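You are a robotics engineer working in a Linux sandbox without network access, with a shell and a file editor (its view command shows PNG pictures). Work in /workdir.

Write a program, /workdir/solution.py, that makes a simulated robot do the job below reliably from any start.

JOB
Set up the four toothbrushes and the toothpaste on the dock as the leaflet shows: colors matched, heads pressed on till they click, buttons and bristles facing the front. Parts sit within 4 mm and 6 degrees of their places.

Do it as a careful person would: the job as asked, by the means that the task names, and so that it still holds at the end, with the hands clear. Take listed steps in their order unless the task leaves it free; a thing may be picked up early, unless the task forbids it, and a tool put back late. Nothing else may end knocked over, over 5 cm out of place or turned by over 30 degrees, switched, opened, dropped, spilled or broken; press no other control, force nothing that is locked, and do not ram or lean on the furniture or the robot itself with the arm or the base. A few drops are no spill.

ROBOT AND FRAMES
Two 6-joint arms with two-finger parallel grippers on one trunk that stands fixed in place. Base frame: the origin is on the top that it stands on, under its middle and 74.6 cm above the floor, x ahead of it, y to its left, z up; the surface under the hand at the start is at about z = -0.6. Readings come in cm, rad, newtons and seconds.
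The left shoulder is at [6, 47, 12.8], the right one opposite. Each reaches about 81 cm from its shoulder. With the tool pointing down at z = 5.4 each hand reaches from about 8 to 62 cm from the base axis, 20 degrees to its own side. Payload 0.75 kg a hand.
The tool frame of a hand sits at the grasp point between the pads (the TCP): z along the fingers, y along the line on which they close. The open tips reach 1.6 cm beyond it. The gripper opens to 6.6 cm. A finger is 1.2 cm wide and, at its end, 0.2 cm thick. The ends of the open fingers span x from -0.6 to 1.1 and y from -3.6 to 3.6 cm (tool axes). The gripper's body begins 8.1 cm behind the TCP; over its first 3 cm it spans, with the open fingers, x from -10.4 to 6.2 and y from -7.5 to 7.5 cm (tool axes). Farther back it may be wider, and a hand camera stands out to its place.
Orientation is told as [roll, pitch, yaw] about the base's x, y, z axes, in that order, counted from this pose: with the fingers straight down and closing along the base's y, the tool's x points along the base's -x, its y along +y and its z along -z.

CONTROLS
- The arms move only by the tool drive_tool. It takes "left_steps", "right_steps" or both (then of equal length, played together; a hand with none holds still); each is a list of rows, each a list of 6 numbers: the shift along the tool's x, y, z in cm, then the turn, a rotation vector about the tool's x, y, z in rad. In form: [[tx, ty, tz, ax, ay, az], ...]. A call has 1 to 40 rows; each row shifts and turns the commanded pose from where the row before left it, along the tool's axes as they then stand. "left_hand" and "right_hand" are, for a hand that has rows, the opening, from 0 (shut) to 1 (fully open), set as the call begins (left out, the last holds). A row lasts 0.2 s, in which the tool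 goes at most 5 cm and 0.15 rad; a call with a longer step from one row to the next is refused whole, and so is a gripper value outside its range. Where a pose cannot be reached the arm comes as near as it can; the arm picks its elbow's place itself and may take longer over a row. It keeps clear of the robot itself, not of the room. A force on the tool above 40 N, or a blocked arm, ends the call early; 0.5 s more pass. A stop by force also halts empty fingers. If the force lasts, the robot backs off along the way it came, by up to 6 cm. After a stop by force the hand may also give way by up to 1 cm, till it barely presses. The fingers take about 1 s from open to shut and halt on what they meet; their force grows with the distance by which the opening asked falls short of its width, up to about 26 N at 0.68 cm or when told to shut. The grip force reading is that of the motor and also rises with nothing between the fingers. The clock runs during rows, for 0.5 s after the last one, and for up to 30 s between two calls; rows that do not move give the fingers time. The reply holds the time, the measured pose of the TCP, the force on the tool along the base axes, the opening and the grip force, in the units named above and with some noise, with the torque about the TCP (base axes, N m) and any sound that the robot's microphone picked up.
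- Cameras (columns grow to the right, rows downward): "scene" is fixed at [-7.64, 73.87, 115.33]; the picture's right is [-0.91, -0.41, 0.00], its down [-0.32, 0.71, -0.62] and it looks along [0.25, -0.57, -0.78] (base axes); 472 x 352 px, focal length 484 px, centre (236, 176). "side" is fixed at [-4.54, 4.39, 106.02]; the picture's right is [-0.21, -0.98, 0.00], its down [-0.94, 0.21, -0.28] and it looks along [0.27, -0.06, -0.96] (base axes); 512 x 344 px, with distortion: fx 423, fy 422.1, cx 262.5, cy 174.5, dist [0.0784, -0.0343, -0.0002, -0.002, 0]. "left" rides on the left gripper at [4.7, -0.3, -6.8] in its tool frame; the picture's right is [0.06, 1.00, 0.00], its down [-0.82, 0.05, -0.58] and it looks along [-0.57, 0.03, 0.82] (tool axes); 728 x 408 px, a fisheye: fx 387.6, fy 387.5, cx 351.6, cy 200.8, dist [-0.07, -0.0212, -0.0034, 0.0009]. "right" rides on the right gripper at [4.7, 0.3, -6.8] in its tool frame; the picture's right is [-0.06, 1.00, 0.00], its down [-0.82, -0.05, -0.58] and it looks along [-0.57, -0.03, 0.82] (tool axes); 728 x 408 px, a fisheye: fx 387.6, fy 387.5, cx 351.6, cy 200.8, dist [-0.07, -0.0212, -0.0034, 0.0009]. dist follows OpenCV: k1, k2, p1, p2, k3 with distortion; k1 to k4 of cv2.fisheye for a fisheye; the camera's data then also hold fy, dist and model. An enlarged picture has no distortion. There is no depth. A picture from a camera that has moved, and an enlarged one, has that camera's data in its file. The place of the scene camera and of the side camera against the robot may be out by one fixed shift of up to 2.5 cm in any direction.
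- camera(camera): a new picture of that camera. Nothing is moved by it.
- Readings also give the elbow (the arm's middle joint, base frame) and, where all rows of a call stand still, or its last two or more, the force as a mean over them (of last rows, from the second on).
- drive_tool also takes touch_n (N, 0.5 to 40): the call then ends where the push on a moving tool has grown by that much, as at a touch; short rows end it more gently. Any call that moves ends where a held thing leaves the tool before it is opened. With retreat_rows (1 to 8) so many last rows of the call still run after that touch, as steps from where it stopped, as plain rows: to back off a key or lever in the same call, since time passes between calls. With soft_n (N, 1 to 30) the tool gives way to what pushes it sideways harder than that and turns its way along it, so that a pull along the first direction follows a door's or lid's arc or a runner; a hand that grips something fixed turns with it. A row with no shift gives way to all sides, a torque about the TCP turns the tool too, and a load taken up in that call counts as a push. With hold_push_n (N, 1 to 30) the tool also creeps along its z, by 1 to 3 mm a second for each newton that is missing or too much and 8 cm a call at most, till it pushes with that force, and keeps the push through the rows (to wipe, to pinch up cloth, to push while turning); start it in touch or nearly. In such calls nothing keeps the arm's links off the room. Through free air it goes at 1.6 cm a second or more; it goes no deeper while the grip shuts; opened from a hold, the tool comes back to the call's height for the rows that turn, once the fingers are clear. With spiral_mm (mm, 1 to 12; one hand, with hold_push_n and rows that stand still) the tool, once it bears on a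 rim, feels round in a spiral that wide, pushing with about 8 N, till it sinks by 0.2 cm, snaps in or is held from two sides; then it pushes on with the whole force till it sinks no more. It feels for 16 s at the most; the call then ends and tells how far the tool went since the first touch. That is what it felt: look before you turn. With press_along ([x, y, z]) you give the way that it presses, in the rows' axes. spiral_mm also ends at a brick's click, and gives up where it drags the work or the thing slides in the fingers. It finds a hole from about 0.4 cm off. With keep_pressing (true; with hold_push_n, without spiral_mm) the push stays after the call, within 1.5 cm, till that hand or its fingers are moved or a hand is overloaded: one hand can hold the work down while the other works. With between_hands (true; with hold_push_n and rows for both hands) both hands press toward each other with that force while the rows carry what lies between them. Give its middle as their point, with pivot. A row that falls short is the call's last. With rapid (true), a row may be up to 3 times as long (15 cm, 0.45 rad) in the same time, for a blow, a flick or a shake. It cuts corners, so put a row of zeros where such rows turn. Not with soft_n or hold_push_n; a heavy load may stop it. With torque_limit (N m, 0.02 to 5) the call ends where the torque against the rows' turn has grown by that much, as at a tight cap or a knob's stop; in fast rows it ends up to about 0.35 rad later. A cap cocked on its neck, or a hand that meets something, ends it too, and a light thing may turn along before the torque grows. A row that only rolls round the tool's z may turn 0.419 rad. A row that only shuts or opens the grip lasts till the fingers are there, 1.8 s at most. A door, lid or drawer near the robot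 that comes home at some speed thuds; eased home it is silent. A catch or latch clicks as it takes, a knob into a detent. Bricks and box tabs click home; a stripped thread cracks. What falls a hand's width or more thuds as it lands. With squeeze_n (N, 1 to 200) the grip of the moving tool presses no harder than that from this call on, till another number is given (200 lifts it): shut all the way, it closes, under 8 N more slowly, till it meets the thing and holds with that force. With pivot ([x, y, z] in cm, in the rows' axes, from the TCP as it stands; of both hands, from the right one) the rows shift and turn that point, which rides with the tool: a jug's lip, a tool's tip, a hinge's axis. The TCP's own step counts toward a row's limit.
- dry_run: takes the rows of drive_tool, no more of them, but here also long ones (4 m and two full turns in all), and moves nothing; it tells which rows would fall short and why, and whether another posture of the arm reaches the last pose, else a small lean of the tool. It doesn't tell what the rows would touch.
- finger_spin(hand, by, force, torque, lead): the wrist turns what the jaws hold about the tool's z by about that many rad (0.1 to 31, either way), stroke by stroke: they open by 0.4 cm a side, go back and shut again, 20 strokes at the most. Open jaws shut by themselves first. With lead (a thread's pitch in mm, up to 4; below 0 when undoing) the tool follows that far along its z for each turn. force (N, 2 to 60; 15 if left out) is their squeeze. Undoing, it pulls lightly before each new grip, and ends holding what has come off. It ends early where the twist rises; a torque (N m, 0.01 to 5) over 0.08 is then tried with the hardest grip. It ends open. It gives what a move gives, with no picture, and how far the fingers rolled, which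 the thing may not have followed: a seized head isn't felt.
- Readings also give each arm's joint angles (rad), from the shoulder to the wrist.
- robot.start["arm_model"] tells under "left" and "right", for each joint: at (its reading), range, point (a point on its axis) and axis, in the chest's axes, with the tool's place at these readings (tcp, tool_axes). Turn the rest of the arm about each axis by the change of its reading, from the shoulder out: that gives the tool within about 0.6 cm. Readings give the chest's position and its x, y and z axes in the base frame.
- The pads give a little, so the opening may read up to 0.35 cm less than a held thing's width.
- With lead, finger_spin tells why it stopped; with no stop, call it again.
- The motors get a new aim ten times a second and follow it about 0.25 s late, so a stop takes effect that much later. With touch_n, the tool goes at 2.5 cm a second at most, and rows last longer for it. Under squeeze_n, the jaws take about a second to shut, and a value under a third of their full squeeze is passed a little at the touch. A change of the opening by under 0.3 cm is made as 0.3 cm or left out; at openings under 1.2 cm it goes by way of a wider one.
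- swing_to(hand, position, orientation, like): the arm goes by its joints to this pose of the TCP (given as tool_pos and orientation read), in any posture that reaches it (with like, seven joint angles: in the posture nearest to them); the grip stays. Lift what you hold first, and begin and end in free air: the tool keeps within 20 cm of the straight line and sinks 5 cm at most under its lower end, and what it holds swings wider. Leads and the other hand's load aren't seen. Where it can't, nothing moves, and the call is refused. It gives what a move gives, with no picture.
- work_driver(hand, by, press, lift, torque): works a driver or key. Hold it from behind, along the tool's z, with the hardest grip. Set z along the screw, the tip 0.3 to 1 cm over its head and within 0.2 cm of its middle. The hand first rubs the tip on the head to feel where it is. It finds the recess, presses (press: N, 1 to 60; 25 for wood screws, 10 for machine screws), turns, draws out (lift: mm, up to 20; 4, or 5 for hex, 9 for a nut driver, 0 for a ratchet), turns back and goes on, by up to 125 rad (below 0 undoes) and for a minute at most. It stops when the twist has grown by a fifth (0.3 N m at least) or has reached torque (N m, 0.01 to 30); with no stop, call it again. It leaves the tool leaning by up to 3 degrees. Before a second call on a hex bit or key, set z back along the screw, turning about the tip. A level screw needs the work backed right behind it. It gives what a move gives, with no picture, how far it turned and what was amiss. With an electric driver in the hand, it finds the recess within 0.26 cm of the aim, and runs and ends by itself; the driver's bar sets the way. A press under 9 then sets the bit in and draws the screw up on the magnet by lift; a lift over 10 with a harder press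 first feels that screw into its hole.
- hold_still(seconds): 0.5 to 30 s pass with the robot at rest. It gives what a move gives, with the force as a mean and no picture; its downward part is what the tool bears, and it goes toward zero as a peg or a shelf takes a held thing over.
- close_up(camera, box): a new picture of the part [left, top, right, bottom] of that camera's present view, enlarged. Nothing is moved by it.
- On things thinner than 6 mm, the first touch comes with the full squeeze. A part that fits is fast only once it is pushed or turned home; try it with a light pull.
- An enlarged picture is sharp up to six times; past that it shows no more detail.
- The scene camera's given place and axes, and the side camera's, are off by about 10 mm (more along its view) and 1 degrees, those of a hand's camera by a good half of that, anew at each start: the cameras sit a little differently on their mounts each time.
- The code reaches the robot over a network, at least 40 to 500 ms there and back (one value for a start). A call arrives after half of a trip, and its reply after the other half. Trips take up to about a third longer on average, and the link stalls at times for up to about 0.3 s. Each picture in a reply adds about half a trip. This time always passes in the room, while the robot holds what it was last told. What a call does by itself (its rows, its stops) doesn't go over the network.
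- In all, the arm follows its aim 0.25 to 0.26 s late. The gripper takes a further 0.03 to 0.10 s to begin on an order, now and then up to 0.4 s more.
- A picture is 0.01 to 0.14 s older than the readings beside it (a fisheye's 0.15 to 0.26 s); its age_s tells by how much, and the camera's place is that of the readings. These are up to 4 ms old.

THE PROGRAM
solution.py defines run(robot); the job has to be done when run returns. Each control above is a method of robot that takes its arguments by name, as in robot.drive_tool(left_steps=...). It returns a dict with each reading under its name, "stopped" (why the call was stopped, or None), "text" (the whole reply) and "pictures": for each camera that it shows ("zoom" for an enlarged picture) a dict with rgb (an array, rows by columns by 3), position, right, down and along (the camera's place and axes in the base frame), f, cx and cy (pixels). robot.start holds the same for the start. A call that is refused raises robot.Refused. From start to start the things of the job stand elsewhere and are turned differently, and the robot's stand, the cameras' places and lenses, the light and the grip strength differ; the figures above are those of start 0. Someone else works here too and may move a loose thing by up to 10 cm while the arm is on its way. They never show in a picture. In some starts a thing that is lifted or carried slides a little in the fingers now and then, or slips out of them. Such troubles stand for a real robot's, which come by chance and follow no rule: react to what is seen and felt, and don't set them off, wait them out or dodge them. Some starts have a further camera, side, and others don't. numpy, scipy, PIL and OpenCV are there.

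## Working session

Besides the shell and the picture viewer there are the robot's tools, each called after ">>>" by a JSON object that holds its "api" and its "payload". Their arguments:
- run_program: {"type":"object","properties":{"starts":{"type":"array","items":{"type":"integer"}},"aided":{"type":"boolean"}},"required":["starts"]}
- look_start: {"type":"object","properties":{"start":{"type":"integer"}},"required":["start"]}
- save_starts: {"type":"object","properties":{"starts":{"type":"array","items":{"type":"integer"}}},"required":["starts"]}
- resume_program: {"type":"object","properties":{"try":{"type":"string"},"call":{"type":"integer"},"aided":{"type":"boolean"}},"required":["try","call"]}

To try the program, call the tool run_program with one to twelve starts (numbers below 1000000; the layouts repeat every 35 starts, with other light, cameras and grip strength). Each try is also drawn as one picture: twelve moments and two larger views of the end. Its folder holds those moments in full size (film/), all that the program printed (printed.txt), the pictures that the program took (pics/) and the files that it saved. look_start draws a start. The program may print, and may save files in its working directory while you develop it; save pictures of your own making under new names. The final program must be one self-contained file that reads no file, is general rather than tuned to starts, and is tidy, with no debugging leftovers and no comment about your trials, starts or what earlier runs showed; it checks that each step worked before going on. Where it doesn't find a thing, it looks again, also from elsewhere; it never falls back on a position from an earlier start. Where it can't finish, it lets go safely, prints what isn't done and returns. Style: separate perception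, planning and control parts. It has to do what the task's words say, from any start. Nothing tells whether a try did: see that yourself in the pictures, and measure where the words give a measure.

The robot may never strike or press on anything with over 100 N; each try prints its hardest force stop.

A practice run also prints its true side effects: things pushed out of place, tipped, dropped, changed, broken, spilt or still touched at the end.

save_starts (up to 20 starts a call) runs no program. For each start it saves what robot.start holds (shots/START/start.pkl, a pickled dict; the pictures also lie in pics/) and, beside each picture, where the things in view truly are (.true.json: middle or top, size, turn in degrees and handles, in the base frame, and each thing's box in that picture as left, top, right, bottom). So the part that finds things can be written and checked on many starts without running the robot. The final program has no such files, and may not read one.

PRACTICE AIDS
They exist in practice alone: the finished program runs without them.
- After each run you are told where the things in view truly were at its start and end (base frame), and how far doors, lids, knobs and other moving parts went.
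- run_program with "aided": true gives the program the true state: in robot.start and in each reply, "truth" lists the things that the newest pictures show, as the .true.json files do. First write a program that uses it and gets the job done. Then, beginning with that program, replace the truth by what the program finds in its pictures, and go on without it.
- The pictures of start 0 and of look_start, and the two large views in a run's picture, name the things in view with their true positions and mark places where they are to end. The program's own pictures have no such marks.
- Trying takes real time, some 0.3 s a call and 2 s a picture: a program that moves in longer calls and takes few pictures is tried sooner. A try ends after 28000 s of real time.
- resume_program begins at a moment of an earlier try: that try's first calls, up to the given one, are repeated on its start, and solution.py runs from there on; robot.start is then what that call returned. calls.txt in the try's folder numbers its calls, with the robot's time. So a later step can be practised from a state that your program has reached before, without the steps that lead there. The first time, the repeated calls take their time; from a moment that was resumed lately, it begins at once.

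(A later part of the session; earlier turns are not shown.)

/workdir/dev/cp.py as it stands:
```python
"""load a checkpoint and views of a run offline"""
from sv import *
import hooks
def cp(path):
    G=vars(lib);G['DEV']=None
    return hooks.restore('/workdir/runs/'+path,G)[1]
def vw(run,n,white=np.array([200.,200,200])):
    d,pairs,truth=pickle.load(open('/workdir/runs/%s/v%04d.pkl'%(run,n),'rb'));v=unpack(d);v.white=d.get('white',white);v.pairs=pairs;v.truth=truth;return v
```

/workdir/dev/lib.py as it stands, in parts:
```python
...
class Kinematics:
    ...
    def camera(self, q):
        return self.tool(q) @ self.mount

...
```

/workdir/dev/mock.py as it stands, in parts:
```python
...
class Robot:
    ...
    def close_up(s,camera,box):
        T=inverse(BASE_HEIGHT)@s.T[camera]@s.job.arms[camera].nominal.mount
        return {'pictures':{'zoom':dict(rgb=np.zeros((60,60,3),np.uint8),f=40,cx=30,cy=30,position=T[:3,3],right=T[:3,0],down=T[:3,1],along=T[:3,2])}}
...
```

>>> {"api": "run_program", "payload": {"starts": [8,10,11,14,16,17,18,19,30,32], "aided": true}}

```text
start 8: the program ran to its end; ended at 1221 s after 683 calls; force stops 1, the hardest at 66 N; side effects: none; picture: runs/040_start8/film.png
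truly, at the start (base frame, cm): charging dock middle [18.9, 11.2, 1.8], turned 109.0 degrees; toothbrush handle middle [0.2, 30.0, 7.2], turned -100.0 degrees; marker ring middle [34.3, -22.3, 1.4], turned -80.0 degrees; head cover middle [10.1, -0.1, 3.9], turned 1.0 degrees; toothbrush handle middle [2.4, 19.4, 7.2], turned -40.0 degrees; marker ring middle [32.5, -11.4, 1.4], turned -80.0 degrees; head cover middle [40.4, -24.5, 4.7], turned -173.0 degrees; toothbrush handle middle [14.8, 32.5, 7.2], turned -66.0 degrees; marker ring middle [35.2, -27.7, 1.4], turned -80.0 degrees; head cover middle [21.1, -25.8, 3.9], turned -158.0 degrees; toothbrush handle middle [6.7, 32.2, 7.2], turned -67.0 degrees; marker ring middle [33.4, -16.9, 1.4], turned -80.0 degrees; head cover middle [33.1, 1.4, 3.9], turned -145.0 degrees; toothpaste dispenser middle [4.8, 13.8, 6.8], turned -86.0 degrees; brush head middle [28.0, -17.8, 4.3], turned -80.0 degrees; brush head middle [21.2, -31.8, 0.4], turned 46.0 degrees
truly, at the end (base frame, cm): charging dock middle [18.9, 11.2, 1.8], turned 109.0 degrees; toothbrush handle middle [22.9, -0.6, 8.6], turned 108.0 degrees; marker ring middle [22.9, -0.6, 13.6], turned 123.0 degrees; head cover middle [10.1, -0.1, 3.9], turned 1.0 degrees; toothbrush handle middle [20.9, 5.0, 8.6], turned 98.0 degrees; marker ring middle [20.9, 5.0, 13.6], turned -142.0 degrees; head cover middle [40.0, -24.8, 4.7], turned -174.0 degrees; toothbrush handle middle [19.0, 10.7, 8.6], turned 108.0 degrees; marker ring middle [19.1, 10.7, 13.6], turned -73.0 degrees; head cover middle [21.1, -25.8, 3.9], turned -158.0 degrees; toothbrush handle middle [17.1, 16.4, 8.6], turned 109.0 degrees; marker ring middle [17.1, 16.4, 13.6], turned -124.0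 degrees; head cover middle [33.1, 1.4, 3.9], turned -145.0 degrees; toothpaste dispenser middle [4.8, 13.8, 6.8], turned -86.0 degrees; brush head middle [22.8, -0.7, 17.8], turned 108.0 degrees; brush head middle [20.9, 5.0, 17.8], turned 100.0 degrees
Trying anew: no posture serves
Trying anew: no posture serves
Trying anew: no posture serves
Trying anew: no posture serves
Trying anew: no posture serves
Trying anew: no posture serves
Trying anew: no posture serves
Trying anew: no posture serves
Trying anew: no posture serves
Trying anew: no posture serves
Trying anew: no posture serves
^^^^^^^^^^^^^^^^^^^^^^^^^^^^^^^^^
  File "/workdir/dev/hooks.py", line 13, in call
    if s.t>s.limit[0] or s.setbacks>s.limit[1]: s.limit=(9e9,9e9);raise SystemError('dev limit')
                                                                  ^^^^^^^^^^^^^^^^^^^^^^^^^^^^^^
SystemError: dev limit

start 10: the program ran to its end; ended at 2838 s after 1456 calls; force stops 0; side effects: none; picture: runs/040_start10/film.png
truly, at the start (base frame, cm): charging dock middle [37.7, 7.0, 1.3], turned -92.0 degrees; toothbrush handle middle [25.5, 34.1, 6.7], turned -116.0 degrees; marker ring middle [31.4, -27.3, 0.9], turned -96.0 degrees; head cover middle [24.0, 5.6, 3.4], turned -21.0 degrees; toothbrush handle middle [28.7, 22.5, 6.7], turned -63.0 degrees; marker ring middle [32.5, -16.4, 0.9], turned -96.0 degrees; head cover middle [54.3, -28.4, 3.4], turned 23.0 degrees; toothbrush handle middle [51.8, 40.9, 6.7], turned -117.0 degrees; marker ring middle [30.8, -32.8, 0.9], turned -96.0 degrees; head cover middle [46.4, -9.7, 3.4], turned 145.0 degrees; toothbrush handle middle [32.4, 33.1, 6.7], turned -122.0 degrees; marker ring middle [31.9, -21.8, 0.9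], turned -96.0 degrees; head cover middle [8.5, 0.0, 3.4], turned 152.0 degrees; toothpaste dispenser middle [12.9, 14.5, 6.3], turned -3.0 degrees; brush head middle [28.7, -19.3, 0.8], turned 67.0 degrees; brush head middle [25.1, -44.6, 0.0], turned -16.0 degrees
truly, at the end (base frame, cm): charging dock middle [37.7, 7.0, 1.3], turned -92.0 degrees; toothbrush handle middle [38.2, 19.5, 8.1], turned -91.0 degrees; marker ring middle [38.2, 19.5, 13.1], turned -120.0 degrees; head cover middle [38.2, 19.5, 17.7], turned -45.0 degrees; toothbrush handle middle [38.0, 13.5, 8.1], turned -91.0 degrees; marker ring middle [37.9, 13.5, 13.1], turned -129.0 degrees; head cover middle [37.4, 1.5, 17.7], turned 149.0 degrees; toothbrush handle middle [37.7, 7.4, 8.1], turned -92.0 degrees; marker ring middle [37.7, 7.5, 13.1], turned -139.0 degrees; head cover middle [37.9, 13.5, 17.7], turned -116.0 degrees; toothbrush handle middle [37.5, 1.5, 8.1], turned -93.0 degrees; marker ring middle [37.5, 1.5, 13.1], turned 171.0 degrees; head cover middle [37.8, 7.4, 17.7], turned -8.0 degrees; toothpaste dispenser middle [37.2, -5.2, 7.7], turned -15.0 degrees; brush head middle [38.2, 19.5, 17.3], turned -96.0 degrees; brush head middle [38.0, 13.5, 17.3], turned -91.0 degrees
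Trying anew: the left arm was stopped: stopped in row 5 (left hand): the held thing left the tool; the commanded pose is now the measured one
Trying anew: something is in the way of the fingers
Trying anew: something is in the way of the fingers
Trying anew: something is in the way of the fingers
Trying anew: something is in the way of the fingers
Trying anew: something is in the way of the fingers
Trying anew: something is in the way of the fingers
Trying anew: something is in the way of the fingers
Trying anew: something is in the way of the fingers
END

start 11: the program ran to its end; ended at 2365 s after 1220 calls; force stops 0; side effects: none; picture: runs/040_start11/film.png
truly, at the start (base frame, cm): charging dock middle [29.4, 9.4, 1.1], turned 81.0 degrees; toothbrush handle middle [43.6, 29.0, 6.5], turned -111.0 degrees; marker ring middle [31.8, -25.3, 0.8], turned -96.0 degrees; head cover middle [8.3, -15.4, 3.2], turned 37.0 degrees; toothbrush handle middle [21.0, 31.3, 6.5], turned -127.0 degrees; marker ring middle [32.9, -14.3, 0.8], turned -96.0 degrees; head cover middle [42.2, 8.9, 3.2], turned 115.0 degrees; toothbrush handle middle [46.3, 40.1, 6.5], turned -85.0 degrees; marker ring middle [31.3, -30.7, 0.8], turned -96.0 degrees; head cover middle [37.9, -38.9, 3.2], turned -67.0 degrees; toothbrush handle middle [46.1, 20.6, 6.5], turned -81.0 degrees; marker ring middle [32.4, -19.8, 0.8], turned -96.0 degrees; head cover middle [43.8, 0.7, 3.2], turned 139.0 degrees; toothpaste dispenser middle [51.1, 29.7, 6.1], turned -103.0 degrees; brush head middle [26.9, -19.3, 3.6], turned -96.0 degrees; brush head middle [28.2, -40.0, -0.2], turned -111.0 degrees
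truly, at the end (base frame, cm): charging dock middle [29.4, 9.4, 1.1], turned 81.0 degrees; toothbrush handle middle [27.4, -2.9, 7.9], turned 82.0 degrees; marker ring middle [27.4, -2.9, 13.0], turned -102.0 degrees; head cover middle [30.2, 14.8, 17.5], turned 138.0 degrees; toothbrush handle middle [28.4, 2.9, 7.9], turned 80.0 degrees; marker ring middle [28.4, 2.9, 13.0], turned -146.0 degrees; head cover middle [29.3, 8.8, 17.5], turned 31.0 degrees; toothbrush handle middle [29.3, 8.9, 7.9], turned 84.0 degrees; marker ring middle [29.3, 8.8, 13.0], turned -101.0 degrees; head cover middle [28.4, 2.9, 17.5], turned 94.0 degrees; toothbrush handle middle [30.3, 14.8, 7.9], turned 80.0 degrees; marker ring middle [30.3, 14.7, 13.0], turned -127.0 degrees; head cover middle [27.3, -3.0, 17.5], turned -82.0 degrees; toothpaste dispenser middle [31.4, 21.3, 7.5], turned 107.0 degrees; brush head middle [27.4, -2.9, 17.1], turned 82.0 degrees; brush head middle [28.4, 2.9, 17.1], turned 80.0 degrees
END

start 14: the program ran to its end; ended at 1420 s after 861 calls; force stops 0; side effects: none; picture: runs/040_start14/film.png
truly, at the start (base frame, cm): charging dock middle [31.9, -0.7, 1.5], turned -82.0 degrees; toothbrush handle middle [21.9, 32.1, 6.9], turned -61.0 degrees; marker ring middle [33.5, -36.3, 1.2], turned -85.0 degrees; head cover middle [40.4, -34.0, 4.4], turned -81.0 degrees; toothbrush handle middle [27.2, 20.5, 6.9], turned -86.0 degrees; marker ring middle [32.5, -25.3, 1.2], turned -85.0 degrees; head cover middle [41.0, -38.3, 4.4], turned 16.0 degrees; toothbrush handle middle [32.7, 35.5, 6.9], turned -74.0 degrees; marker ring middle [34.0, -41.7, 1.2], turned -85.0 degrees; head cover middle [43.0, 3.3, 3.6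], turned -128.0 degrees; toothbrush handle middle [20.2, 25.1, 6.9], turned -124.0 degrees; marker ring middle [33.0, -30.8, 1.2], turned -85.0 degrees; head cover middle [50.4, -36.3, 3.6], turned -48.0 degrees; toothpaste dispenser middle [49.8, 25.0, 6.5], turned 129.0 degrees; brush head middle [27.5, -31.3, 4.0], turned -85.0 degrees; brush head middle [28.4, -47.9, 0.1], turned 78.0 degrees
truly, at the end (base frame, cm): charging dock middle [31.9, -0.7, 1.5], turned -82.0 degrees; toothbrush handle middle [30.2, 11.8, 8.3], turned -83.0 degrees; marker ring middle [30.2, 11.8, 13.4], turned 90.0 degrees; head cover middle [31.0, 5.9, 17.9], turned 61.0 degrees; toothbrush handle middle [31.0, 5.8, 8.3], turned -82.0 degrees; marker ring middle [30.9, 5.8, 13.4], turned -169.0 degrees; head cover middle [31.8, -0.2, 17.9], turned -29.0 degrees; toothbrush handle middle [31.8, -0.1, 8.3], turned -82.0 degrees; marker ring middle [31.8, -0.1, 13.4], turned -59.0 degrees; head cover middle [30.2, 11.9, 17.9], turned -42.0 degrees; toothbrush handle middle [32.6, -6.0, 8.3], turned -82.0 degrees; marker ring middle [32.6, -6.0, 13.4], turned -178.0 degrees; head cover middle [32.6, -6.0, 17.9], turned 58.0 degrees; toothpaste dispenser middle [33.5, -12.7, 7.9], turned 25.0 degrees; brush head middle [30.2, 11.8, 17.5], turned -83.0 degrees; brush head middle [31.0, 5.8, 17.5], turned -81.0 degrees
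END

start 16: the program ran to its end; ended at 1591 s after 942 calls; force stops 0; side effects: none; picture: runs/040_start16/film.png
truly, at the start (base frame, cm): charging dock middle [32.7, 8.6, 1.4], turned 178.0 degrees; toothbrush handle middle [24.8, 35.7, 6.8], turned -59.0 degrees; marker ring middle [35.3, -27.4, 1.1], turned -89.0 degrees; head cover middle [40.3, -6.8, 3.5], turned -175.0 degrees; toothbrush handle middle [20.8, 18.1, 6.8], turned -92.0 degrees; marker ring middle [35.1, -16.4, 1.1], turned -89.0 degrees; head cover middle [9.4, -14.9, 3.5], turned 27.0 degrees; toothbrush handle middle [39.9, 37.4, 6.8], turned -92.0 degrees; marker ring middle [35.4, -32.9, 1.1], turned -89.0 degrees; head cover middle [58.8, -18.5, 3.5], turned -135.0 degrees; toothbrush handle middle [31.2, 25.9, 6.8], turned -113.0 degrees; marker ring middle [35.2, -21.9, 1.1], turned -89.0 degrees; head cover middle [17.6, -14.2, 3.5], turned -88.0 degrees; toothpaste dispenser middle [22.9, 23.6, 6.4], turned -11.0 degrees; brush head middle [30.1, -19.9, 0.9], turned -142.0 degrees; brush head middle [29.5, -39.1, 0.5], turned -57.0 degrees
truly, at the end (base frame, cm): charging dock middle [32.7, 8.6, 1.4], turned 178.0 degrees; toothbrush handle middle [45.2, 8.1, 8.2], turned 177.0 degrees; marker ring middle [45.3, 8.1, 13.3], turned -130.0 degrees; head cover middle [45.2, 8.2, 17.8], turned 94.0 degrees; toothbrush handle middle [39.2, 8.3, 8.2], turned 177.0 degrees; marker ring middle [39.2, 8.3, 13.3], turned -3.0 degrees; head cover middle [33.2, 8.5, 17.8], turned 141.0 degrees; toothbrush handle middle [33.2, 8.6, 8.2], turned 179.0 degrees; marker ring middle [33.2, 8.6, 13.3], turned -129.0 degrees; head cover middle [27.1, 8.8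, 17.8], turned -127.0 degrees; toothbrush handle middle [27.2, 8.9, 8.2], turned 178.0 degrees; marker ring middle [27.2, 8.9, 13.3], turned -157.0 degrees; head cover middle [39.3, 8.3, 17.8], turned -35.0 degrees; toothpaste dispenser middle [20.6, 9.1, 7.8], turned 97.0 degrees; brush head middle [45.2, 8.1, 17.5], turned 175.0 degrees; brush head middle [39.2, 8.3, 17.4], turned 176.0 degrees
Trying anew: the blue head is not where it was
END

start 17: the program ran to its end; ended at 1981 s after 1187 calls; force stops 0; side effects: none; picture: runs/040_start17/film.png
truly, at the start (base frame, cm): charging dock middle [33.0, 3.3, 1.6], turned -97.0 degrees; toothbrush handle middle [22.6, 29.0, 7.0], turned -103.0 degrees; marker ring middle [27.0, -31.6, 1.3], turned -100.0 degrees; head cover middle [7.4, -11.0, 3.7], turned -54.0 degrees; toothbrush handle middle [14.9, 26.2, 7.0], turned -79.0 degrees; marker ring middle [29.0, -20.8, 1.3], turned -100.0 degrees; head cover middle [14.4, -37.8, 3.7], turned -110.0 degrees; toothbrush handle middle [43.3, 40.1, 7.0], turned -123.0 degrees; marker ring middle [26.1, -37.0, 1.3], turned -100.0 degrees; head cover middle [42.4, -26.6, 3.7], turned 83.0 degrees; toothbrush handle middle [43.1, 29.7, 7.0], turned -136.0 degrees; marker ring middle [28.0, -26.2, 1.3], turned -100.0 degrees; head cover middle [44.9, -10.4, 3.7], turned -135.0 degrees; toothpaste dispenser middle [43.8, 20.9, 6.6], turned -115.0 degrees; brush head middle [23.9, -16.5, 0.7], turned 86.0 degrees; brush head middle [20.6, -36.1, 4.1], turned -100.0 degrees
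truly, at the end (base frame, cm): charging dock middle [33.0, 3.3, 1.6], turned -97.0 degrees; toothbrush handle middle [34.5, 15.7, 8.4], turned -95.0 degrees; marker ring middle [34.5, 15.7, 13.5], turned -135.0 degrees; head cover middle [34.5, 15.7, 18.0], turned 61.0 degrees; toothbrush handle middle [33.8, 9.8, 8.4], turned -97.0 degrees; marker ring middle [33.8, 9.9, 13.5], turned 2.0 degrees; head cover middle [32.3, -2.1, 18.0], turned 98.0 degrees; toothbrush handle middle [33.0, 3.8, 8.4], turned -99.0 degrees; marker ring middle [33.0, 3.8, 13.5], turned -147.0 degrees; head cover middle [33.9, 9.9, 18.0], turned -34.0 degrees; toothbrush handle middle [32.3, -2.1, 8.4], turned -97.0 degrees; marker ring middle [32.3, -2.1, 13.5], turned 51.0 degrees; head cover middle [33.0, 3.8, 18.0], turned 138.0 degrees; toothpaste dispenser middle [31.4, -8.7, 8.0], turned -11.0 degrees; brush head middle [34.5, 15.7, 17.6], turned -95.0 degrees; brush head middle [33.8, 9.8, 17.7], turned -99.0 degrees
Trying anew: the pink head does not go on
Trying anew: the pink head has swung in the fingers
Trying anew: the teal toothpaste did not go home
Trying anew: the teal toothpaste has slid in the fingers
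END

start 18: the program ran to its end; ended at 2265 s after 1195 calls; force stops 0; side effects: none; picture: runs/040_start18/film.png
truly, at the start (base frame, cm): charging dock middle [29.8, 17.9, 1.8], turned 2.0 degrees; toothbrush handle middle [15.0, 29.2, 7.2], turned -96.0 degrees; marker ring middle [32.8, -27.6, 1.4], turned -102.0 degrees; head cover middle [40.5, 3.2, 3.9], turned 129.0 degrees; toothbrush handle middle [20.6, 28.6, 7.2], turned -81.0 degrees; marker ring middle [35.0, -16.8, 1.4], turned -102.0 degrees; head cover middle [34.9, 0.1, 3.9], turned -175.0 degrees; toothbrush handle middle [45.9, 45.7, 7.2], turned -123.0 degrees; marker ring middle [31.7, -33.0, 1.4], turned -102.0 degrees; head cover middle [22.7, 1.1, 3.9], turned 145.0 degrees; toothbrush handle middle [45.3, 30.2, 7.2], turned -85.0 degrees; marker ring middle [33.9, -22.2, 1.4], turned -102.0 degrees; head cover middle [46.6, -11.2, 3.9], turned 130.0 degrees; toothpaste dispenser middle [18.2, 41.6, 6.8], turned 94.0 degrees; brush head middle [27.6, -22.2, 1.2], turned 160.0 degrees; brush head middle [25.9, -35.3, 0.9], turned -122.0 degrees
truly, at the end (base frame, cm): charging dock middle [29.8, 17.9, 1.8], turned 2.0 degrees; toothbrush handle middle [17.3, 17.4, 8.6], turned 0.0 degrees; marker ring middle [17.3, 17.3, 13.6], turned 29.0 degrees; head cover middle [35.2, 18.0, 18.2], turned -26.0 degrees; toothbrush handle middle [23.3, 17.6, 8.6], turned 3.0 degrees; marker ring middle [23.3, 17.6, 13.6], turned 10.0 degrees; head cover middle [29.3, 17.9, 18.2], turned -166.0 degrees; toothbrush handle middle [29.3, 17.9, 8.6], turned 1.0 degrees; marker ring middle [29.3, 17.9, 13.6], turned -89.0 degrees; head cover middle [23.3, 17.6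, 18.2], turned 147.0 degrees; toothbrush handle middle [35.3, 18.1, 8.6], turned 1.0 degrees; marker ring middle [35.3, 18.0, 13.6], turned -170.0 degrees; head cover middle [17.3, 17.4, 18.2], turned -64.0 degrees; toothpaste dispenser middle [42.0, 18.4, 8.2], turned 106.0 degrees; brush head middle [17.3, 17.4, 17.9], turned 2.0 degrees; brush head middle [23.3, 17.6, 17.8], turned 5.0 degrees
END

start 19: the program ran to its end; ended at 2066 s after 1290 calls; force stops 0; side effects: none; picture: runs/040_start19/film.png
truly, at the start (base frame, cm): charging dock middle [38.7, -3.8, 1.5], turned -90.0 degrees; toothbrush handle middle [28.7, 27.6, 6.9], turned -91.0 degrees; marker ring middle [35.3, -37.3, 1.1], turned -91.0 degrees; head cover middle [28.3, -51.7, 3.6], turned -155.0 degrees; toothbrush handle middle [22.3, 11.9, 6.9], turned -127.0 degrees; marker ring middle [35.5, -26.3, 1.1], turned -91.0 degrees; head cover middle [16.6, -35.2, 3.6], turned -45.0 degrees; toothbrush handle middle [29.9, 33.9, 6.9], turned -52.0 degrees; marker ring middle [35.2, -42.8, 1.1], turned -91.0 degrees; head cover middle [17.2, -10.4, 3.6], turned 162.0 degrees; toothbrush handle middle [31.9, 19.6, 6.9], turned -61.0 degrees; marker ring middle [35.4, -31.8, 1.1], turned -91.0 degrees; head cover middle [43.7, -50.4, 3.6], turned 77.0 degrees; toothpaste dispenser middle [52.1, 27.9, 6.5], turned 137.0 degrees; brush head middle [28.7, -30.3, 0.9], turned 179.0 degrees; brush head middle [29.7, -42.7, 4.0], turned -91.0 degrees
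truly, at the end (base frame, cm): charging dock middle [38.7, -3.8, 1.5], turned -90.0 degrees; toothbrush handle middle [38.7, 8.7, 8.3], turned -90.0 degrees; marker ring middle [38.7, 8.7, 13.3], turned 89.0 degrees; head cover middle [38.7, 2.6, 17.9], turned 173.0 degrees; toothbrush handle middle [38.7, 2.7, 8.3], turned -90.0 degrees; marker ring middle [38.7, 2.7, 13.3], turned -162.0 degrees; head cover middle [38.8, -9.3, 17.9], turned 96.0 degrees; toothbrush handle middle [38.7, -3.3, 8.3], turned -88.0 degrees; marker ring middle [38.7, -3.3, 13.3], turned -130.0 degrees; head cover middle [38.7, 8.6, 17.9], turned -132.0 degrees; toothbrush handle middle [38.8, -9.4, 8.3], turned -89.0 degrees; marker ring middle [38.8, -9.3, 13.3], turned -31.0 degrees; head cover middle [38.6, -3.4, 17.9], turned -112.0 degrees; toothpaste dispenser middle [38.9, -16.0, 7.9], turned 56.0 degrees; brush head middle [38.7, 8.7, 17.5], turned -89.0 degrees; brush head middle [38.7, 2.7, 17.5], turned -91.0 degrees
Trying anew: the clear cover did not go home
Trying anew: the clear cover did not go home
Trying anew: the clear cover has swung in the fingers
END

start 30: the program ran to its end; ended at 1917 s after 1144 calls; force stops 0; side effects: none; picture: runs/040_start30/film.png
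truly, at the start (base frame, cm): charging dock middle [34.2, 2.6, 1.9], turned -96.0 degrees; toothbrush handle middle [24.3, 29.8, 7.3], turned -90.0 degrees; marker ring middle [25.8, -31.0, 1.5], turned -93.0 degrees; head cover middle [40.6, -11.8, 4.0], turned -1.0 degrees; toothbrush handle middle [29.2, 24.3, 7.3], turned -100.0 degrees; marker ring middle [26.3, -20.0, 1.5], turned -93.0 degrees; head cover middle [19.3, 0.5, 4.0], turned 48.0 degrees; toothbrush handle middle [53.2, 31.8, 7.3], turned -73.0 degrees; marker ring middle [25.5, -36.5, 1.5], turned -93.0 degrees; head cover middle [41.9, -24.0, 4.0], turned 21.0 degrees; toothbrush handle middle [35.7, 28.2, 7.3], turned -132.0 degrees; marker ring middle [26.1, -25.5, 1.5], turned -93.0 degrees; head cover middle [42.6, -35.2, 4.0], turned -35.0 degrees; toothpaste dispenser middle [21.7, 16.4, 6.9], turned 41.0 degrees; brush head middle [21.8, -25.8, 1.4], turned 108.0 degrees; brush head middle [18.7, -42.4, 1.0], turned -61.0 degrees
truly, at the end (base frame, cm): charging dock middle [34.2, 2.6, 1.9], turned -96.0 degrees; toothbrush handle middle [35.5, 15.1, 8.7], turned -96.0 degrees; marker ring middle [35.5, 15.1, 13.7], turned -141.0 degrees; head cover middle [34.8, 9.2, 18.3], turned 70.0 degrees; toothbrush handle middle [34.9, 9.2, 8.7], turned -95.0 degrees; marker ring middle [34.9, 9.2, 13.7], turned -166.0 degrees; head cover middle [35.6, 15.0, 18.3], turned 107.0 degrees; toothbrush handle middle [34.2, 3.2, 8.7], turned -94.0 degrees; marker ring middle [34.3, 3.1, 13.7], turned -148.0 degrees; head cover middle [34.3, 3.1, 18.3], turned 168.0 degrees; toothbrush handle middle [33.7, -2.8, 8.7], turned -97.0 degrees; marker ring middle [33.7, -2.8, 13.7], turned -130.0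 degrees; head cover middle [33.7, -2.8, 18.3], turned -64.0 degrees; toothpaste dispenser middle [32.9, -9.5, 8.3], turned 65.0 degrees; brush head middle [35.5, 15.1, 17.9], turned -97.0 degrees; brush head middle [34.9, 9.2, 17.9], turned -95.0 degrees
Trying anew: the clear cover has slid in the fingers
Trying anew: the right arm cannot reach there
END

start 32: the program ran to its end; ended at 2254 s after 1164 calls; force stops 0; side effects: tb cover1 is still touched; picture: runs/040_start32/film.png
truly, at the start (base frame, cm): charging dock middle [31.9, 12.0, 1.4], turned -140.0 degrees; toothbrush handle middle [27.2, 40.8, 6.8], turned -61.0 degrees; marker ring middle [31.1, -28.1, 1.1], turned -93.0 degrees; head cover middle [16.7, -17.1, 3.5], turned 24.0 degrees; toothbrush handle middle [33.0, 30.7, 6.8], turned -118.0 degrees; marker ring middle [31.6, -17.1, 1.1], turned -93.0 degrees; head cover middle [45.8, -26.5, 3.5], turned -146.0 degrees; toothbrush handle middle [45.3, 42.2, 6.8], turned -82.0 degrees; marker ring middle [30.8, -33.6, 1.1], turned -93.0 degrees; head cover middle [48.9, -9.3, 3.5], turned 21.0 degrees; toothbrush handle middle [52.8, 30.9, 6.8], turned -59.0 degrees; marker ring middle [31.4, -22.6, 1.1], turned -93.0 degrees; head cover middle [5.5, -32.7, 3.5], turned -86.0 degrees; toothpaste dispenser middle [23.6, 33.3, 6.4], turned -57.0 degrees; brush head middle [25.9, -22.3, 3.9], turned -93.0 degrees; brush head middle [25.4, -33.3, 3.9], turned -93.0 degrees
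truly, at the end (base frame, cm): charging dock middle [31.9, 12.0, 1.4], turned -140.0 degrees; toothbrush handle middle [41.5, 20.1, 8.2], turned -139.0 degrees; marker ring middle [41.5, 20.2, 13.3], turned -22.0 degrees; head cover middle [37.0, 16.2, 17.8], turned 148.0 degrees; toothbrush handle middle [36.9, 16.2, 8.2], turned -139.0 degrees; marker ring middle [36.9, 16.2, 13.3], turned 178.0 degrees; head cover middle [39.9, 12.7, 26.1], turned 48.0 degrees; toothbrush handle middle [32.3, 12.3, 8.2], turned -139.0 degrees; marker ring middle [32.2, 12.3, 13.3], turned -173.0 degrees; head cover middle [41.5, 20.1, 17.8], turned 159.0 degrees; toothbrush handle middle [27.7, 8.5, 8.2], turned -140.0 degrees; marker ring middle [27.8, 8.5, 13.3], turned -163.0 degrees; head cover middle [27.7, 8.5, 17.8], turned 168.0 degrees; toothpaste dispenser middle [23.6, 33.3, 6.4], turned -57.0 degrees; brush head middle [41.5, 20.1, 17.4], turned -142.0 degrees; brush head middle [36.9, 16.2, 17.4], turned -139.0 degrees
Trying anew: the green ring does not go on
Trying anew: the clear cover does not sit well in the fingers
Trying anew: the clear cover does not sit well in the fingers
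Trying anew: the right arm cannot go straight there
Trying anew: the clear cover has swung in the fingers
Trying anew: the right arm cannot reach there
Trying anew: the clear cover has moved
Trying anew: something is in the way of the fingers
Trying anew: the clear cover has moved
Trying anew: the clear cover does not go on
Trying anew: the clear cover has swung in the fingers
^^^^^^^^^^^^^^^^^^^^^^^^^^^^^^^^^
  File "/workdir/dev/hooks.py", line 13, in call
    if s.t>s.limit[0] or s.setbacks>s.limit[1]: s.limit=(9e9,9e9);raise SystemError('dev limit')
                                                                  ^^^^^^^^^^^^^^^^^^^^^^^^^^^^^^
SystemError: dev limit
```

```bash
cd /workdir; cat dev/lg.sh; grep -n "ODD\|SETBACK\|DONE\|TWIST" runs/040_start8/log.txt | cut -c1-220 | tail -42
```

```text
#!/bin/bash
# lg.sh run from to [exclude regex]
awk -v a=$2 -v b=$3 '$1>=a && $1<=b' /workdir/runs/$1/log.txt | grep -Ev "short|from|shut|ODD|front|CHECKP|${4:-zzzz}" | awk '{$2="";$3="";print}' | sed -E 's/([0-9]\.[0-9]{2})[0-9]+/\1/g; s/\[ /[/g; s/ \]/]/g; s/ +/ /g; s/(\b)0\./\1./g' | cut -c1-150
1153: 627 1148.5    82 ODD drive_tool ['stops so far: 1, the hardest at 66 N']
1157: 629 1157.4    82 ODD drive_tool ['stops so far: 1, the hardest at 66 N']
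1158: 630 1158.3    82 ODD drive_tool ['stops so far: 1, the hardest at 66 N']
1162: 632 1160.2    83 ODD drive_tool ['stops so far: 1, the hardest at 66 N']
1165: 634 1162.2    83 ODD drive_tool ['stops so far: 1, the hardest at 66 N']
1170: 636 1165.6    83 ODD drive_tool ['stops so far: 1, the hardest at 66 N']
1174: 638 1168.9    83 ODD drive_tool ['stops so far: 1, the hardest at 66 N']
1178: 640 1170.6    83 ODD drive_tool ['stops so far: 1, the hardest at 66 N']
1181: 642 1172.2    83 ODD drive_tool ['stops so far: 1, the hardest at 66 N']
1184: 644 1173.5    83 ODD drive_tool ['stops so far: 1, the hardest at 66 N']
1185: 645 1175.6    83 ODD drive_tool ['stops so far: 1, the hardest at 66 N']
1189: 647 1178.9    83 ODD drive_tool ['stops so far: 1, the hardest at 66 N']
1195: 649 1181.5    84 ODD drive_tool ['stops so far: 1, the hardest at 66 N']
1202: 650 1181.5    84 TWIST blue head right 4.356 4.356 rise 0 z 1.528 pitch 58.694 [ 1.059  0.21   1.504  0.481  1.086 -1.003]
1203: 651 1185.6    84 ODD drive_tool ['stops so far: 1, the hardest at 66 N']
1206: 653 1188.5    84 ODD drive_tool ['stops so far: 1, the hardest at 66 N']
1209: 654 1189.7    84 ODD drive_tool ['stops so far: 1, the hardest at 66 N']
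1211: 655 1191.3    84 ODD drive_tool ['stops so far: 1, the hardest at 66 N']
1214: 656 1192.6    84 ODD drive_tool ['stops so far: 1, the hardest at 66 N']
1216: 657 1193.8    84 ODD drive_tool ['stops so far: 1, the hardest at 66 N']
1218: 658 1195.0    84 ODD drive_tool ['stops so far: 1, the hardest at 66 N']
1220: 659 1196.2    84 ODD drive_tool ['stops so far: 1, the hardest at 66 N']
1222: 660 1197.5    84 ODD drive_tool ['heard: snap', 'stops so far: 1, the hardest at 66 N']
1224: 661 1198.7    84 ODD drive_tool ['stops so far: 1, the hardest at 66 N']
1225: 662 1199.7    84 ODD drive_tool ['stops so far: 1, the hardest at 66 N']
1226: 663 1201.7    84 ODD drive_tool ['stops so far: 1, the hardest at 66 N']
1230: 665 1205.9    85 ODD drive_tool ['stops so far: 1, the hardest at 66 N']
1236: 667 1208.6    85 ODD drive_tool ['stops so far: 1, the hardest at 66 N']
1240: 669 1210.8    85 ODD drive_tool ['stops so far: 1, the hardest at 66 N']
1248: 670 1210.8    85 DONE blue head [-0.031 -0.12   0.136 -0.019 -0.01  -0.003] None
1249: 671 1213.8    85 ODD drive_tool ['stops so far: 1, the hardest at 66 N']
1255: 672 1213.8    86 SETBACK no posture serves
1260: 673 1213.8    86 SETBACK no posture serves
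1265: 674 1213.8    87 SETBACK no posture serves
1270: 675 1213.8    87 SETBACK no posture serves
1275: 676 1213.8    87 SETBACK no posture serves
1280: 677 1213.8    88 SETBACK no posture serves
1285: 678 1213.8    88 SETBACK no posture serves
1290: 679 1213.8    89 SETBACK no posture serves
1295: 680 1213.8    89 SETBACK no posture serves
1300: 681 1213.8    90 SETBACK no posture serves
1305: 682 1213.8    90 SETBACK no posture serves
```

View /workdir/runs/040_start8/film.png

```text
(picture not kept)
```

```bash
cd /workdir; grep -n "ODD" runs/040_start8/log.txt | head -3 | cut -c1-420; grep "SETBACK\|DONE\|TWIST\|CHECKP" runs/040_start8/log.txt | cut -c1-150 | head -48 | tail -36; cat dev/why.py; cat dev/hooks.py
```

```text
107: 120  230.3    30 ODD drive_tool ['stops so far: 1, the hardest at 66 N', 'stopped in row 15 (left hand): the force on the tool passed its limit at 66 N (the readings are from after the stop); the commanded pose is now the measured one']
108: 121  231.1    30 ODD swing_to ['stops so far: 1, the hardest at 66 N']
109: 122  233.0    30 ODD drive_tool ['stops so far: 1, the hardest at 66 N']
 286  537.1    46 CHECKPOINT orange handle
 286  537.1    46 DONE orange handle [-0.069  0.109  0.07   0.002  0.001 -0.022] None
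 313  585.2    50 CHECKPOINT orange ring
 313  585.2    50 DONE orange ring [ 0.009  0.032  0.006  0.002  0.007 -2.618] None
 346  643.6    56 CHECKPOINT green ring
 346  643.6    56 DONE green ring [-0.031 -0.039  0.014 -0.007  0.009 -1.745] None
 373  686.7    60 CHECKPOINT pink ring
 373  686.7    60 DONE pink ring [-0.067  0.016  0.038 -0.011 -0.002 -2.792] None
 405  741.4    65 CHECKPOINT blue ring
 405  741.4    65 DONE blue ring [ 0.005 -0.017  0.012  0.     0.004  1.745] None
 444  808.4    68 TWIST orange head left -116.97 -116.97 rise 0.12 z 1.551 pitch 74.642 [-1.304 -0.256  1.966  0.113  1.225 -0.712]
 457  832.4    69 TWIST orange head left -2.221 -2.221 rise 0 z 1.596 pitch 75.706 [-1.222 -0.276  1.981 -0.031  1.183 -0.133]
 476  860.9    70 CHECKPOINT orange head
 476  860.9    70 DONE orange head [ 0.053 -0.084  0.07  -0.02  -0.019 -0.01 ] None
 509  913.2    74 TWIST green head right 0.989 0.989 rise 0 z 1.593 pitch 59.861 [ 1.375  0.479  1.085 -0.074  1.039  0.242]
 530  955.2    75 CHECKPOINT green head
 530  955.2    75 DONE green head [ 0.017 -0.184  0.117 -0.015  0.025  0.012] None
 565 1020.7    78 TWIST pink head right -120.147 -120.147 rise 0.12 z 1.7 pitch 74.774 [ 1.205  0.612  0.789  0.257  1.605 -1.131]
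 580 1064.2    79 TWIST pink head right -5.883 -5.883 rise 0.12 z 1.508 pitch 58.882 [ 1.137  0.396  1.223  0.47   1.188 -0.973]
 593 1090.7    80 TWIST pink head right -4.792 -4.792 rise 0 z 1.423 pitch 58.544 [ 1.117  0.453  1.137  0.523  1.308 -1.257]
 613 1121.2    81 CHECKPOINT pink head
 613 1121.2    81 DONE pink head [ 0.095  0.018 -0.058 -0.019 -0.017  0.015] None
 650 1181.5    84 TWIST blue head right 4.356 4.356 rise 0 z 1.528 pitch 58.694 [ 1.059  0.21   1.504  0.481  1.086 -1.003]
 670 1210.8    85 CHECKPOINT blue head
 670 1210.8    85 DONE blue head [-0.031 -0.12   0.136 -0.019 -0.01  -0.003] None
 672 1213.8    86 SETBACK no posture serves
 673 1213.8    86 SETBACK no posture serves
 674 1213.8    87 SETBACK no posture serves
 675 1213.8    87 SETBACK no posture serves
 676 1213.8    87 SETBACK no posture serves
 677 1213.8    88 SETBACK no posture serves
 678 1213.8    88 SETBACK no posture serves
 679 1213.8    89 SETBACK no posture serves
 680 1213.8    89 SETBACK no posture serves
 681 1213.8    90 SETBACK no posture serves
 682 1213.8    90 SETBACK no posture serves
"""why.py checkpoint step index: what limits the grasps of a part"""
import sys; sys.path.insert(0,'/workdir/dev')
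from cp import *
def why(c,p,n=6):
    print(p.name,apply(p.pose,on_axis([0,p.shape.height])).round(1).tolist(),'tray',apply(inverse(c.scene.tray.pose)@p.pose,on_axis([0,p.shape.height])).round(1).tolist(),'base',c.scene.bases['right'][:2,3].round(1))
    for t in c.scene.things:
        if t is not p and t.pose is not None:
            d=t.shape.distance(apply(inverse(t.pose)@p.pose,on_axis(np.linspace(0,p.shape.height,8))),20).min()
            if d<9: print('   near',t.name,round(d,1),t.middle.round(1),round(tilt_of(t.pose)/DEG))
    r=c.route(p,4);tools,cost=r.grasps(p.pose,c.scene.ground,True);print('costs',np.sort(cost.ravel())[:3])
    for side,sp in r.spaces.items():
        idx=np.argwhere(np.abs(tools[...,2,1])<(.06 if tilt_of(p.pose)>1 else .3));out=[]
        for i in idx:
            t=tools[tuple(i)];poses=np.stack([t@shift(BACK_OFF),t@shift(BACK_OFF/2),t,up(3.5)@t]);q=sp.kinematics.angles(poses)
            if in_range(q).all():
                f=sp.clearances(q)[1];out.append((f.min().round(2),i.tolist(),np.unravel_index(f.argmin(),f.shape),round(np.arcsin(-t[2,2])/DEG)))
        print(side,len(idx),'in range',len(out),'balls',len(sp.balls))
        for o in sorted(out,key=lambda o:-o[0])[:n]: print('  ',o[0],o[1],list(map(int,o[2])),o[3],sp.balls[o[2][1]] if o[2][1]<len(sp.balls) else 'link' if o[2][1]<len(sp.balls)+8 else 'shy')
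if __name__=='__main__':
    c=cp(sys.argv[1])
    for p in c.scene.steps[int(sys.argv[2])]:
        if not p.done: why(c,p)
"""development hooks: logging and saving of views"""
import sys,pickle,time,traceback,numpy as np,cv2
np.set_printoptions(precision=3,suppress=True,linewidth=200)
class Dev:
    def __init__(s,robot,G):
        s.f=open('log.txt','a');s.G=G;s.n=0;s.line_up=True;s.setbacks=0;s.limit=eval(open('/workdir/dev/limit.txt').read());s.odd=None;s.t=0;s.truth=robot.start.get('truth');s.calls=0;s.robot=robot;s.start=robot.start;s.Refused=robot.Refused
        G['LOG']=s.log;G['SHOW']=s.show;G['DEV']=s
    def __getattr__(s,name):
        def call(**k):
            s.calls+=1;r=getattr(s.robot,name)(**k);s.t=r.get('time_s',s.t);s.truth=r.get('truth',s.truth);s.last=r
            odd=[l for l in r['text'].split('\n') if l.strip() and not l.startswith(('time_s','left_','right_','chest ','right joints','left joints'))]
            if odd and odd!=getattr(s,'odd',None) and name!='close_up' or 'ound' in r['text'] and name=='close_up' and 'round' not in r['text']: s.log('ODD',name,odd)
            if s.t>s.limit[0] or s.setbacks>s.limit[1]: s.limit=(9e9,9e9);raise SystemError('dev limit')
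            return r
        return call
    def log(s,*a):
        s.setbacks+=a[0]=='SETBACK'
        print('%4d %6.1f %5.0f'%(s.calls,s.t,time.process_time()),*[round(float(x),3) if isinstance(x,(float,np.floating)) else x for x in a],file=s.f,flush=True)
    def show(s,tag,view,*pairs):
        same=getattr(s,'shown',None) is view if 'shown' in vars(s) else False
        im=s.im=s.im if same else view.rgb[...,::-1].copy();s.shown=view
        for (shape,pose),col in zip(pairs,[(0,255,0),(0,0,255),(255,255,0),(0,255,255)]*9):
            if pose is None: continue
            e,_=s.G['visible_edges'](view,shape,pose,())
            for u in view.project(s.G['apply'](pose,e[:,:3])): cv2.circle(im,tuple(int(a) for a in np.round(u*8)),10,col,-1,cv2.LINE_AA,3)
        cv2.drawContours(im,cv2.findContours(view.free,cv2.RETR_LIST,cv2.CHAIN_APPROX_SIMPLE)[0],-1,(255,0,255),1)
        cv2.imwrite('v%04d_%s.jpg'%(s.calls,tag.replace(' ','_')),im)
        pickle.dump((s.pack(view),[(a.name,b) for a,b in pairs],s.truth),open('v%04d.pkl'%s.calls,'wb'))
    def pack(s,v): return dict(rgb=cv2.imencode('.png',v.rgb)[1],free=cv2.imencode('.png',v.free)[1],f=v.f,centre=v.centre,pose=v.pose,q=getattr(v,'q',None),side=getattr(v,'side',None),white=v.white)
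    def save(s,obj,tag=''):
        """checkpoint: pickle with shapes, robot and classes by name"""
        G=s.G;names={id(v):k for k,v in G.items() if isinstance(v,G['Shape']) or (isinstance(v,type) and v.__module__==G['Shape'].__module__)}
        class P(pickle.Pickler):
            def persistent_id(p,o):
                if o is s: return 'DEV'
                if id(o) in names: return names[id(o)]
                if isinstance(o,np.ndarray) and o.dtype==np.uint8 and o.size>1e5: return ('im',cv2.imencode('.jpg' if o.ndim==3 else '.png',o,[cv2.IMWRITE_JPEG_QUALITY,98] if o.ndim==3 else [])[1].tobytes())
        with open('cp%04d.pkl'%s.calls,'wb') as f: P(f).dump((s.calls,obj))
        s.log('CHECKPOINT',tag)
    def load(s):
        import os
        if s.start.get('time_s',1)==0: return None
        s.calls,obj=restore(open('/workdir/dev/resume.txt').read().strip(),s.G);return obj
def restore(path,G):
    class U(pickle.Unpickler):
        def persistent_load(u,k): return G.get(k) if isinstance(k,str) else cv2.imdecode(np.frombuffer(k[1],np.uint8),-1)
    return U(open(path,'rb')).load()
def compare(s,thing,pose):
    """truth minus estimate, for aided runs"""
    G=s.G
    if not s.truth or vars(s).get('W') is None: return ''
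    key={'head':'brush head','cover':'head cover'}.get(thing.shape.name,thing.shape.name)
    m=(pose@G['up'](thing.shape.height/2))[:3,3];T=[(G['apply'](s.W,np.array([t['centre']]))[0]-m,t) for t in s.truth if key in t['name']]
    T=[a for a in T if G['norm'](a[0])<2]
    if not T: return ''
    d,t=T[0];return '| T %s tilt %s'%(d.round(2),t['tilt'])+(' dyaw %.1f'%np.degrees(G['wrap'](np.radians(t['yaw'])+G['yaw_of'](s.W)-G['yaw_of'](pose))) if t['tilt']<10 and key in('brush head','handle','dock') else '')
Dev.compare=compare
```

```bash
cd /workdir; sed -n 85,112p runs/040_start8/log.txt | cut -c1-200; sed -n 116,124p runs/040_start8/calls.txt | cut -c1-900; ls runs/040_start8/*.pkl | grep cp | head -3; cat dev/track.py | head -30
```

```text
  88  168.0    24     short left 1 [-1  1 -1  1 -2  2] [-1  1 -1 -1  1  1] [ 0.06 -0.03 -0.03]
  90  172.1    24     short left 1 [ 1  5  1 -4  1  2] [ 1 -1  1  1  1  1] [ 0.06 -0.02 -0.07]
  92  172.1    24   confirm green handle 0.848 1.0 [-0.066 -0.442  0.075] | T [ 0.14  0.03 -0.11] tilt 0 dyaw -66.6
  93  176.2    25     short left 1.0 [-1 -1  1  4 -3  0] [-1 -1 -1  1 -1 -1] [0.04 0.06 0.03]
  94  179.8    25     short right 1 [-1  1  1  1  2 -2] [ 1 -1  1  1  1 -1] [-0.03 -0.02 -0.01]
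  96  183.8    26     short right 1 [ 8 -3 -4 -6  0  5] [-1  1 -1 -1 -1 -1] [0.03 0.02 0.19]
  98  187.5    27     short right 1.0 [ 8 -2 -2 -7 -2  4] [ 1 -1 -1  1 -1  1] [0.01 0.02 0.11]
  99  190.9    27     short left 1 [ 1  0  1  0  2 -3] [-1  1 -1  1 -1  1] [-0.04  0.06 -0.04]
 101  195.3    28     short left 1 [ 1 -3  2 -1  0  8] [-1 -1  1 -1  1  1] [-0.04  0.06  0.01]
 103  195.3    28   guess handle False 0.9 0.898 1.0 pink [ 1.987 19.479  0.105]
 104  195.3    28   guess handle False 0.921 0.901 0.915 orange [ 6.388 32.461  0.167]
 105  195.3    28   guess handle False 0.884 0.917 0.719 blue [-0.23  30.255  0.14 ]
 106  202.5    28     short left 1.0 [ 0  1 -3 -2  3 -2] [ 1 -1 -1  1 -1 -1] [-0.04 -0.04  0.04]
 107  205.7    28     short right 1 [ 0  2 -4 -1  6 -1] [ 1  1  1  1 -1 -1] [ 0.01 -0.02  0.04]
 109  205.7    29   guess ring False 0.821 0.703 0.747 clear [ 32.287 -11.213   1.427]
 110  210.7    29     short right 1 [ 1  1 -4 -1  0  3] [ 1 -1 -1 -1  1 -1] [0.04 0.03 0.1 ]
 112  217.3    29     short right 1.0 [ 4 -4 -3 -3  3  1] [-1  1 -1  1 -1  1] [-0.16  0.03  0.15]
 113  220.5    29     short left 1 [-1  0  0  3  1 -3] [1 1 1 1 1 1] [-0.04  0.03  0.01]
 115  225.3    30     short left 1 [ 0  5 -4  2 -3  3] [-1 -1  1 -1  1  1] [0.17 0.03 0.04]
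 117  225.3    30   confirm blue handle 0.887 1.0 [-0.059 -0.184  0.059] | T [ 0.35  0.19 -0.2 ] tilt 0 dyaw -100.5
 118  225.3    30   confirm pink handle 0.905 1.0 [-0.016 -0.206  0.09 ] | T [ 0.2   0.39 -0.2 ] tilt 0 dyaw -40.5
 119  225.3    30   confirm orange handle 0.869 1.0 [-0.064 -0.179  0.01 ] | T [ 0.26  0.12 -0.18] tilt 0 dyaw -67.5
 120  230.3    30 ODD drive_tool ['stops so far: 1, the hardest at 66 N', 'stopped in row 15 (left hand): the force on the tool passed its limit at 66 N (the readings are from after the stop); the com
 121  231.1    30 ODD swing_to ['stops so far: 1, the hardest at 66 N']
 122  233.0    30 ODD drive_tool ['stops so far: 1, the hardest at 66 N']
 122  233.0    30     short left 1 [ 2  0  4 -1 -4  0] [ 1 -1  1 -1 -1  1] [-0.01  0.08 -0.11]
 124  237.2    31 ODD drive_tool ['stops so far: 1, the hardest at 66 N']
 124  237.2    31     short left 1.0 [ 9  1 -2 -8  2  5] [-1 -1  1  1  1 -1] [-0.01  0.01  0.04]
116 225.4 s close_up
117 225.7 s close_up
118 225.9 s close_up
119 226.2 s close_up
120 230.3 s drive_tool
121 231.1 s swing_to
122 233.0 s drive_tool
123 233.2 s close_up
124 237.2 s drive_tool
runs/040_start8/cp0142.pkl
runs/040_start8/cp0183.pkl
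runs/040_start8/cp0217.pkl
"""changes of true yaw/pos of seated handles and heads over a run"""
import sys,glob,pickle,numpy as np
run='/workdir/runs/'+sys.argv[1];last={}
for f in sorted(glob.glob(run+'/v*.pkl')):
    T=pickle.load(open(f,'rb'))[2];d=[t for t in T if 'dock' in t['name']]
    if d: D=d[0]
    a=np.radians(D['yaw']);R=np.array([[np.cos(a),np.sin(a)],[-np.sin(a),np.cos(a)]])
    for t in T:
        p=R@(np.array(t['centre'])-D['centre'])[:2];z=round(t['centre'][2]-D['centre'][2]+2.1,1)
        if abs(p[1])<1 and abs(p[0])<15 and t['name'] in('brush head','toothbrush handle') and z<(18.5 if 'head' in t['name'] else 9.1):
            k=(t['name'][-6:],int(round((p[0]+12.5)/6)));y=(t['yaw']-D['yaw']+180)%360-180
            if k not in last or abs(y-last[k])>1.5: print(f[-8:-4],k,y,z,end='; ');last[k]=y
print()
```

```bash
cd /workdir; cat > solution.py <<'E'
def run(robot):
    print(robot.start['text'][:900])
    robot.camera(camera='scene')
    robot.close_up(camera='scene', box=[120,60,420,290])
E
```

```text
(no output)
```

>>> {"api": "resume_program", "payload": {"try": "040_start8", "call": 120, "aided": true}}

```text
start 8: the program ran to its end; ended at 231 s after 2 calls; force stops 1, the hardest at 66 N; side effects: none; picture: runs/041_start8/film.png
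truly, at the start (base frame, cm): charging dock middle [18.9, 11.2, 1.8], turned 109.0 degrees; toothbrush handle middle [0.2, 30.0, 7.2], turned -100.0 degrees; marker ring middle [34.3, -22.3, 1.4], turned -80.0 degrees; head cover middle [10.1, -0.1, 3.9], turned 1.0 degrees; toothbrush handle middle [2.4, 19.4, 7.2], turned -40.0 degrees; marker ring middle [32.5, -11.4, 1.4], turned -80.0 degrees; head cover middle [40.4, -24.5, 4.7], turned -173.0 degrees; toothbrush handle middle [14.8, 32.5, 7.2], turned -66.0 degrees; marker ring middle [35.2, -27.7, 1.4], turned -80.0 degrees; head cover middle [21.1, -25.8, 3.9], turned -158.0 degrees; toothbrush handle middle [6.7, 32.2, 7.2], turned -67.0 degrees; marker ring middle [33.4, -16.9, 1.4], turned -80.0 degrees; head cover middle [33.1, 1.4, 3.9], turned -145.0 degrees; toothpaste dispenser middle [4.8, 13.8, 6.8], turned -86.0 degrees; brush head middle [28.0, -17.8, 4.3], turned -80.0 degrees; brush head middle [21.2, -31.8, 0.4], turned 46.0 degrees
truly, at the end (base frame, cm): charging dock middle [18.9, 11.2, 1.8], turned 109.0 degrees; toothbrush handle middle [0.2, 30.0, 7.2], turned -100.0 degrees; marker ring middle [34.3, -22.3, 1.4], turned -80.0 degrees; head cover middle [10.1, -0.1, 3.9], turned 1.0 degrees; toothbrush handle middle [2.4, 19.4, 7.2], turned -40.0 degrees; marker ring middle [32.5, -11.4, 1.4], turned -80.0 degrees; head cover middle [40.4, -24.5, 4.7], turned -173.0 degrees; toothbrush handle middle [14.8, 32.5, 7.2], turned -66.0 degrees; marker ring middle [35.2, -27.7, 1.4], turned -80.0 degrees; head cover middle [21.1, -25.8, 3.9], turned -158.0 degrees; toothbrush handle middle [6.7, 32.2, 7.2], turned -67.0 degrees; marker ring middle [33.4, -16.9, 1.4], turned -80.0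 degrees; head cover middle [33.1, 1.4, 3.9], turned -145.0 degrees; toothpaste dispenser middle [4.8, 13.8, 6.8], turned -86.0 degrees; brush head middle [28.0, -17.8, 4.3], turned -80.0 degrees; brush head middle [21.2, -31.8, 0.4], turned 46.0 degrees
time_s: 230.3
left_tool_pos: [44.71, 53.26, 28.23]
left_orientation: [-0.19, -0.208, -1.267]
left_force: [4.7, 0.6, 3.8]
left_wrist_torque: [0.08, 0.03, 0.02]
left_width: 6.6
left_grasp_force: 0.1
left_joint angles: [-0.267, 0.26, 0.0, 1.07, 0.23, 1.988, -1.48]
left_elbow: [19.0, 50.58, 40.3]
right_tool_pos: [25.18, -47.02, 37.58]
right_orientation: [0.002, -0.438, -0.005]
right_force: [0.2, 1.0, 0.9]
right_wrist_torque: [-0.11, 0.13, -0.07]
right_width: 6.6
right_grasp_force: 0.0
right_joint angles: [-0.002, -0.695, 0.0, 1.703, 0.0, 1.696, 0.002]
right_elbow: [-8.6, -47.02, 39.69]
left joints allow a turn about the tool's z of: [1.571, -4.538]
chest position: [0.02, 0.01, 12.78]
chest axes: [[1.0, -0.0001, 0.0], [0.0001, 1.0, 0.0], [0.0, 0.0, 1.0]]
stops so far: 1, the hardest at 66 N
stopped in row 15 (left hand): the force on the tool passed its limit at 66 N (the readings are from af
```

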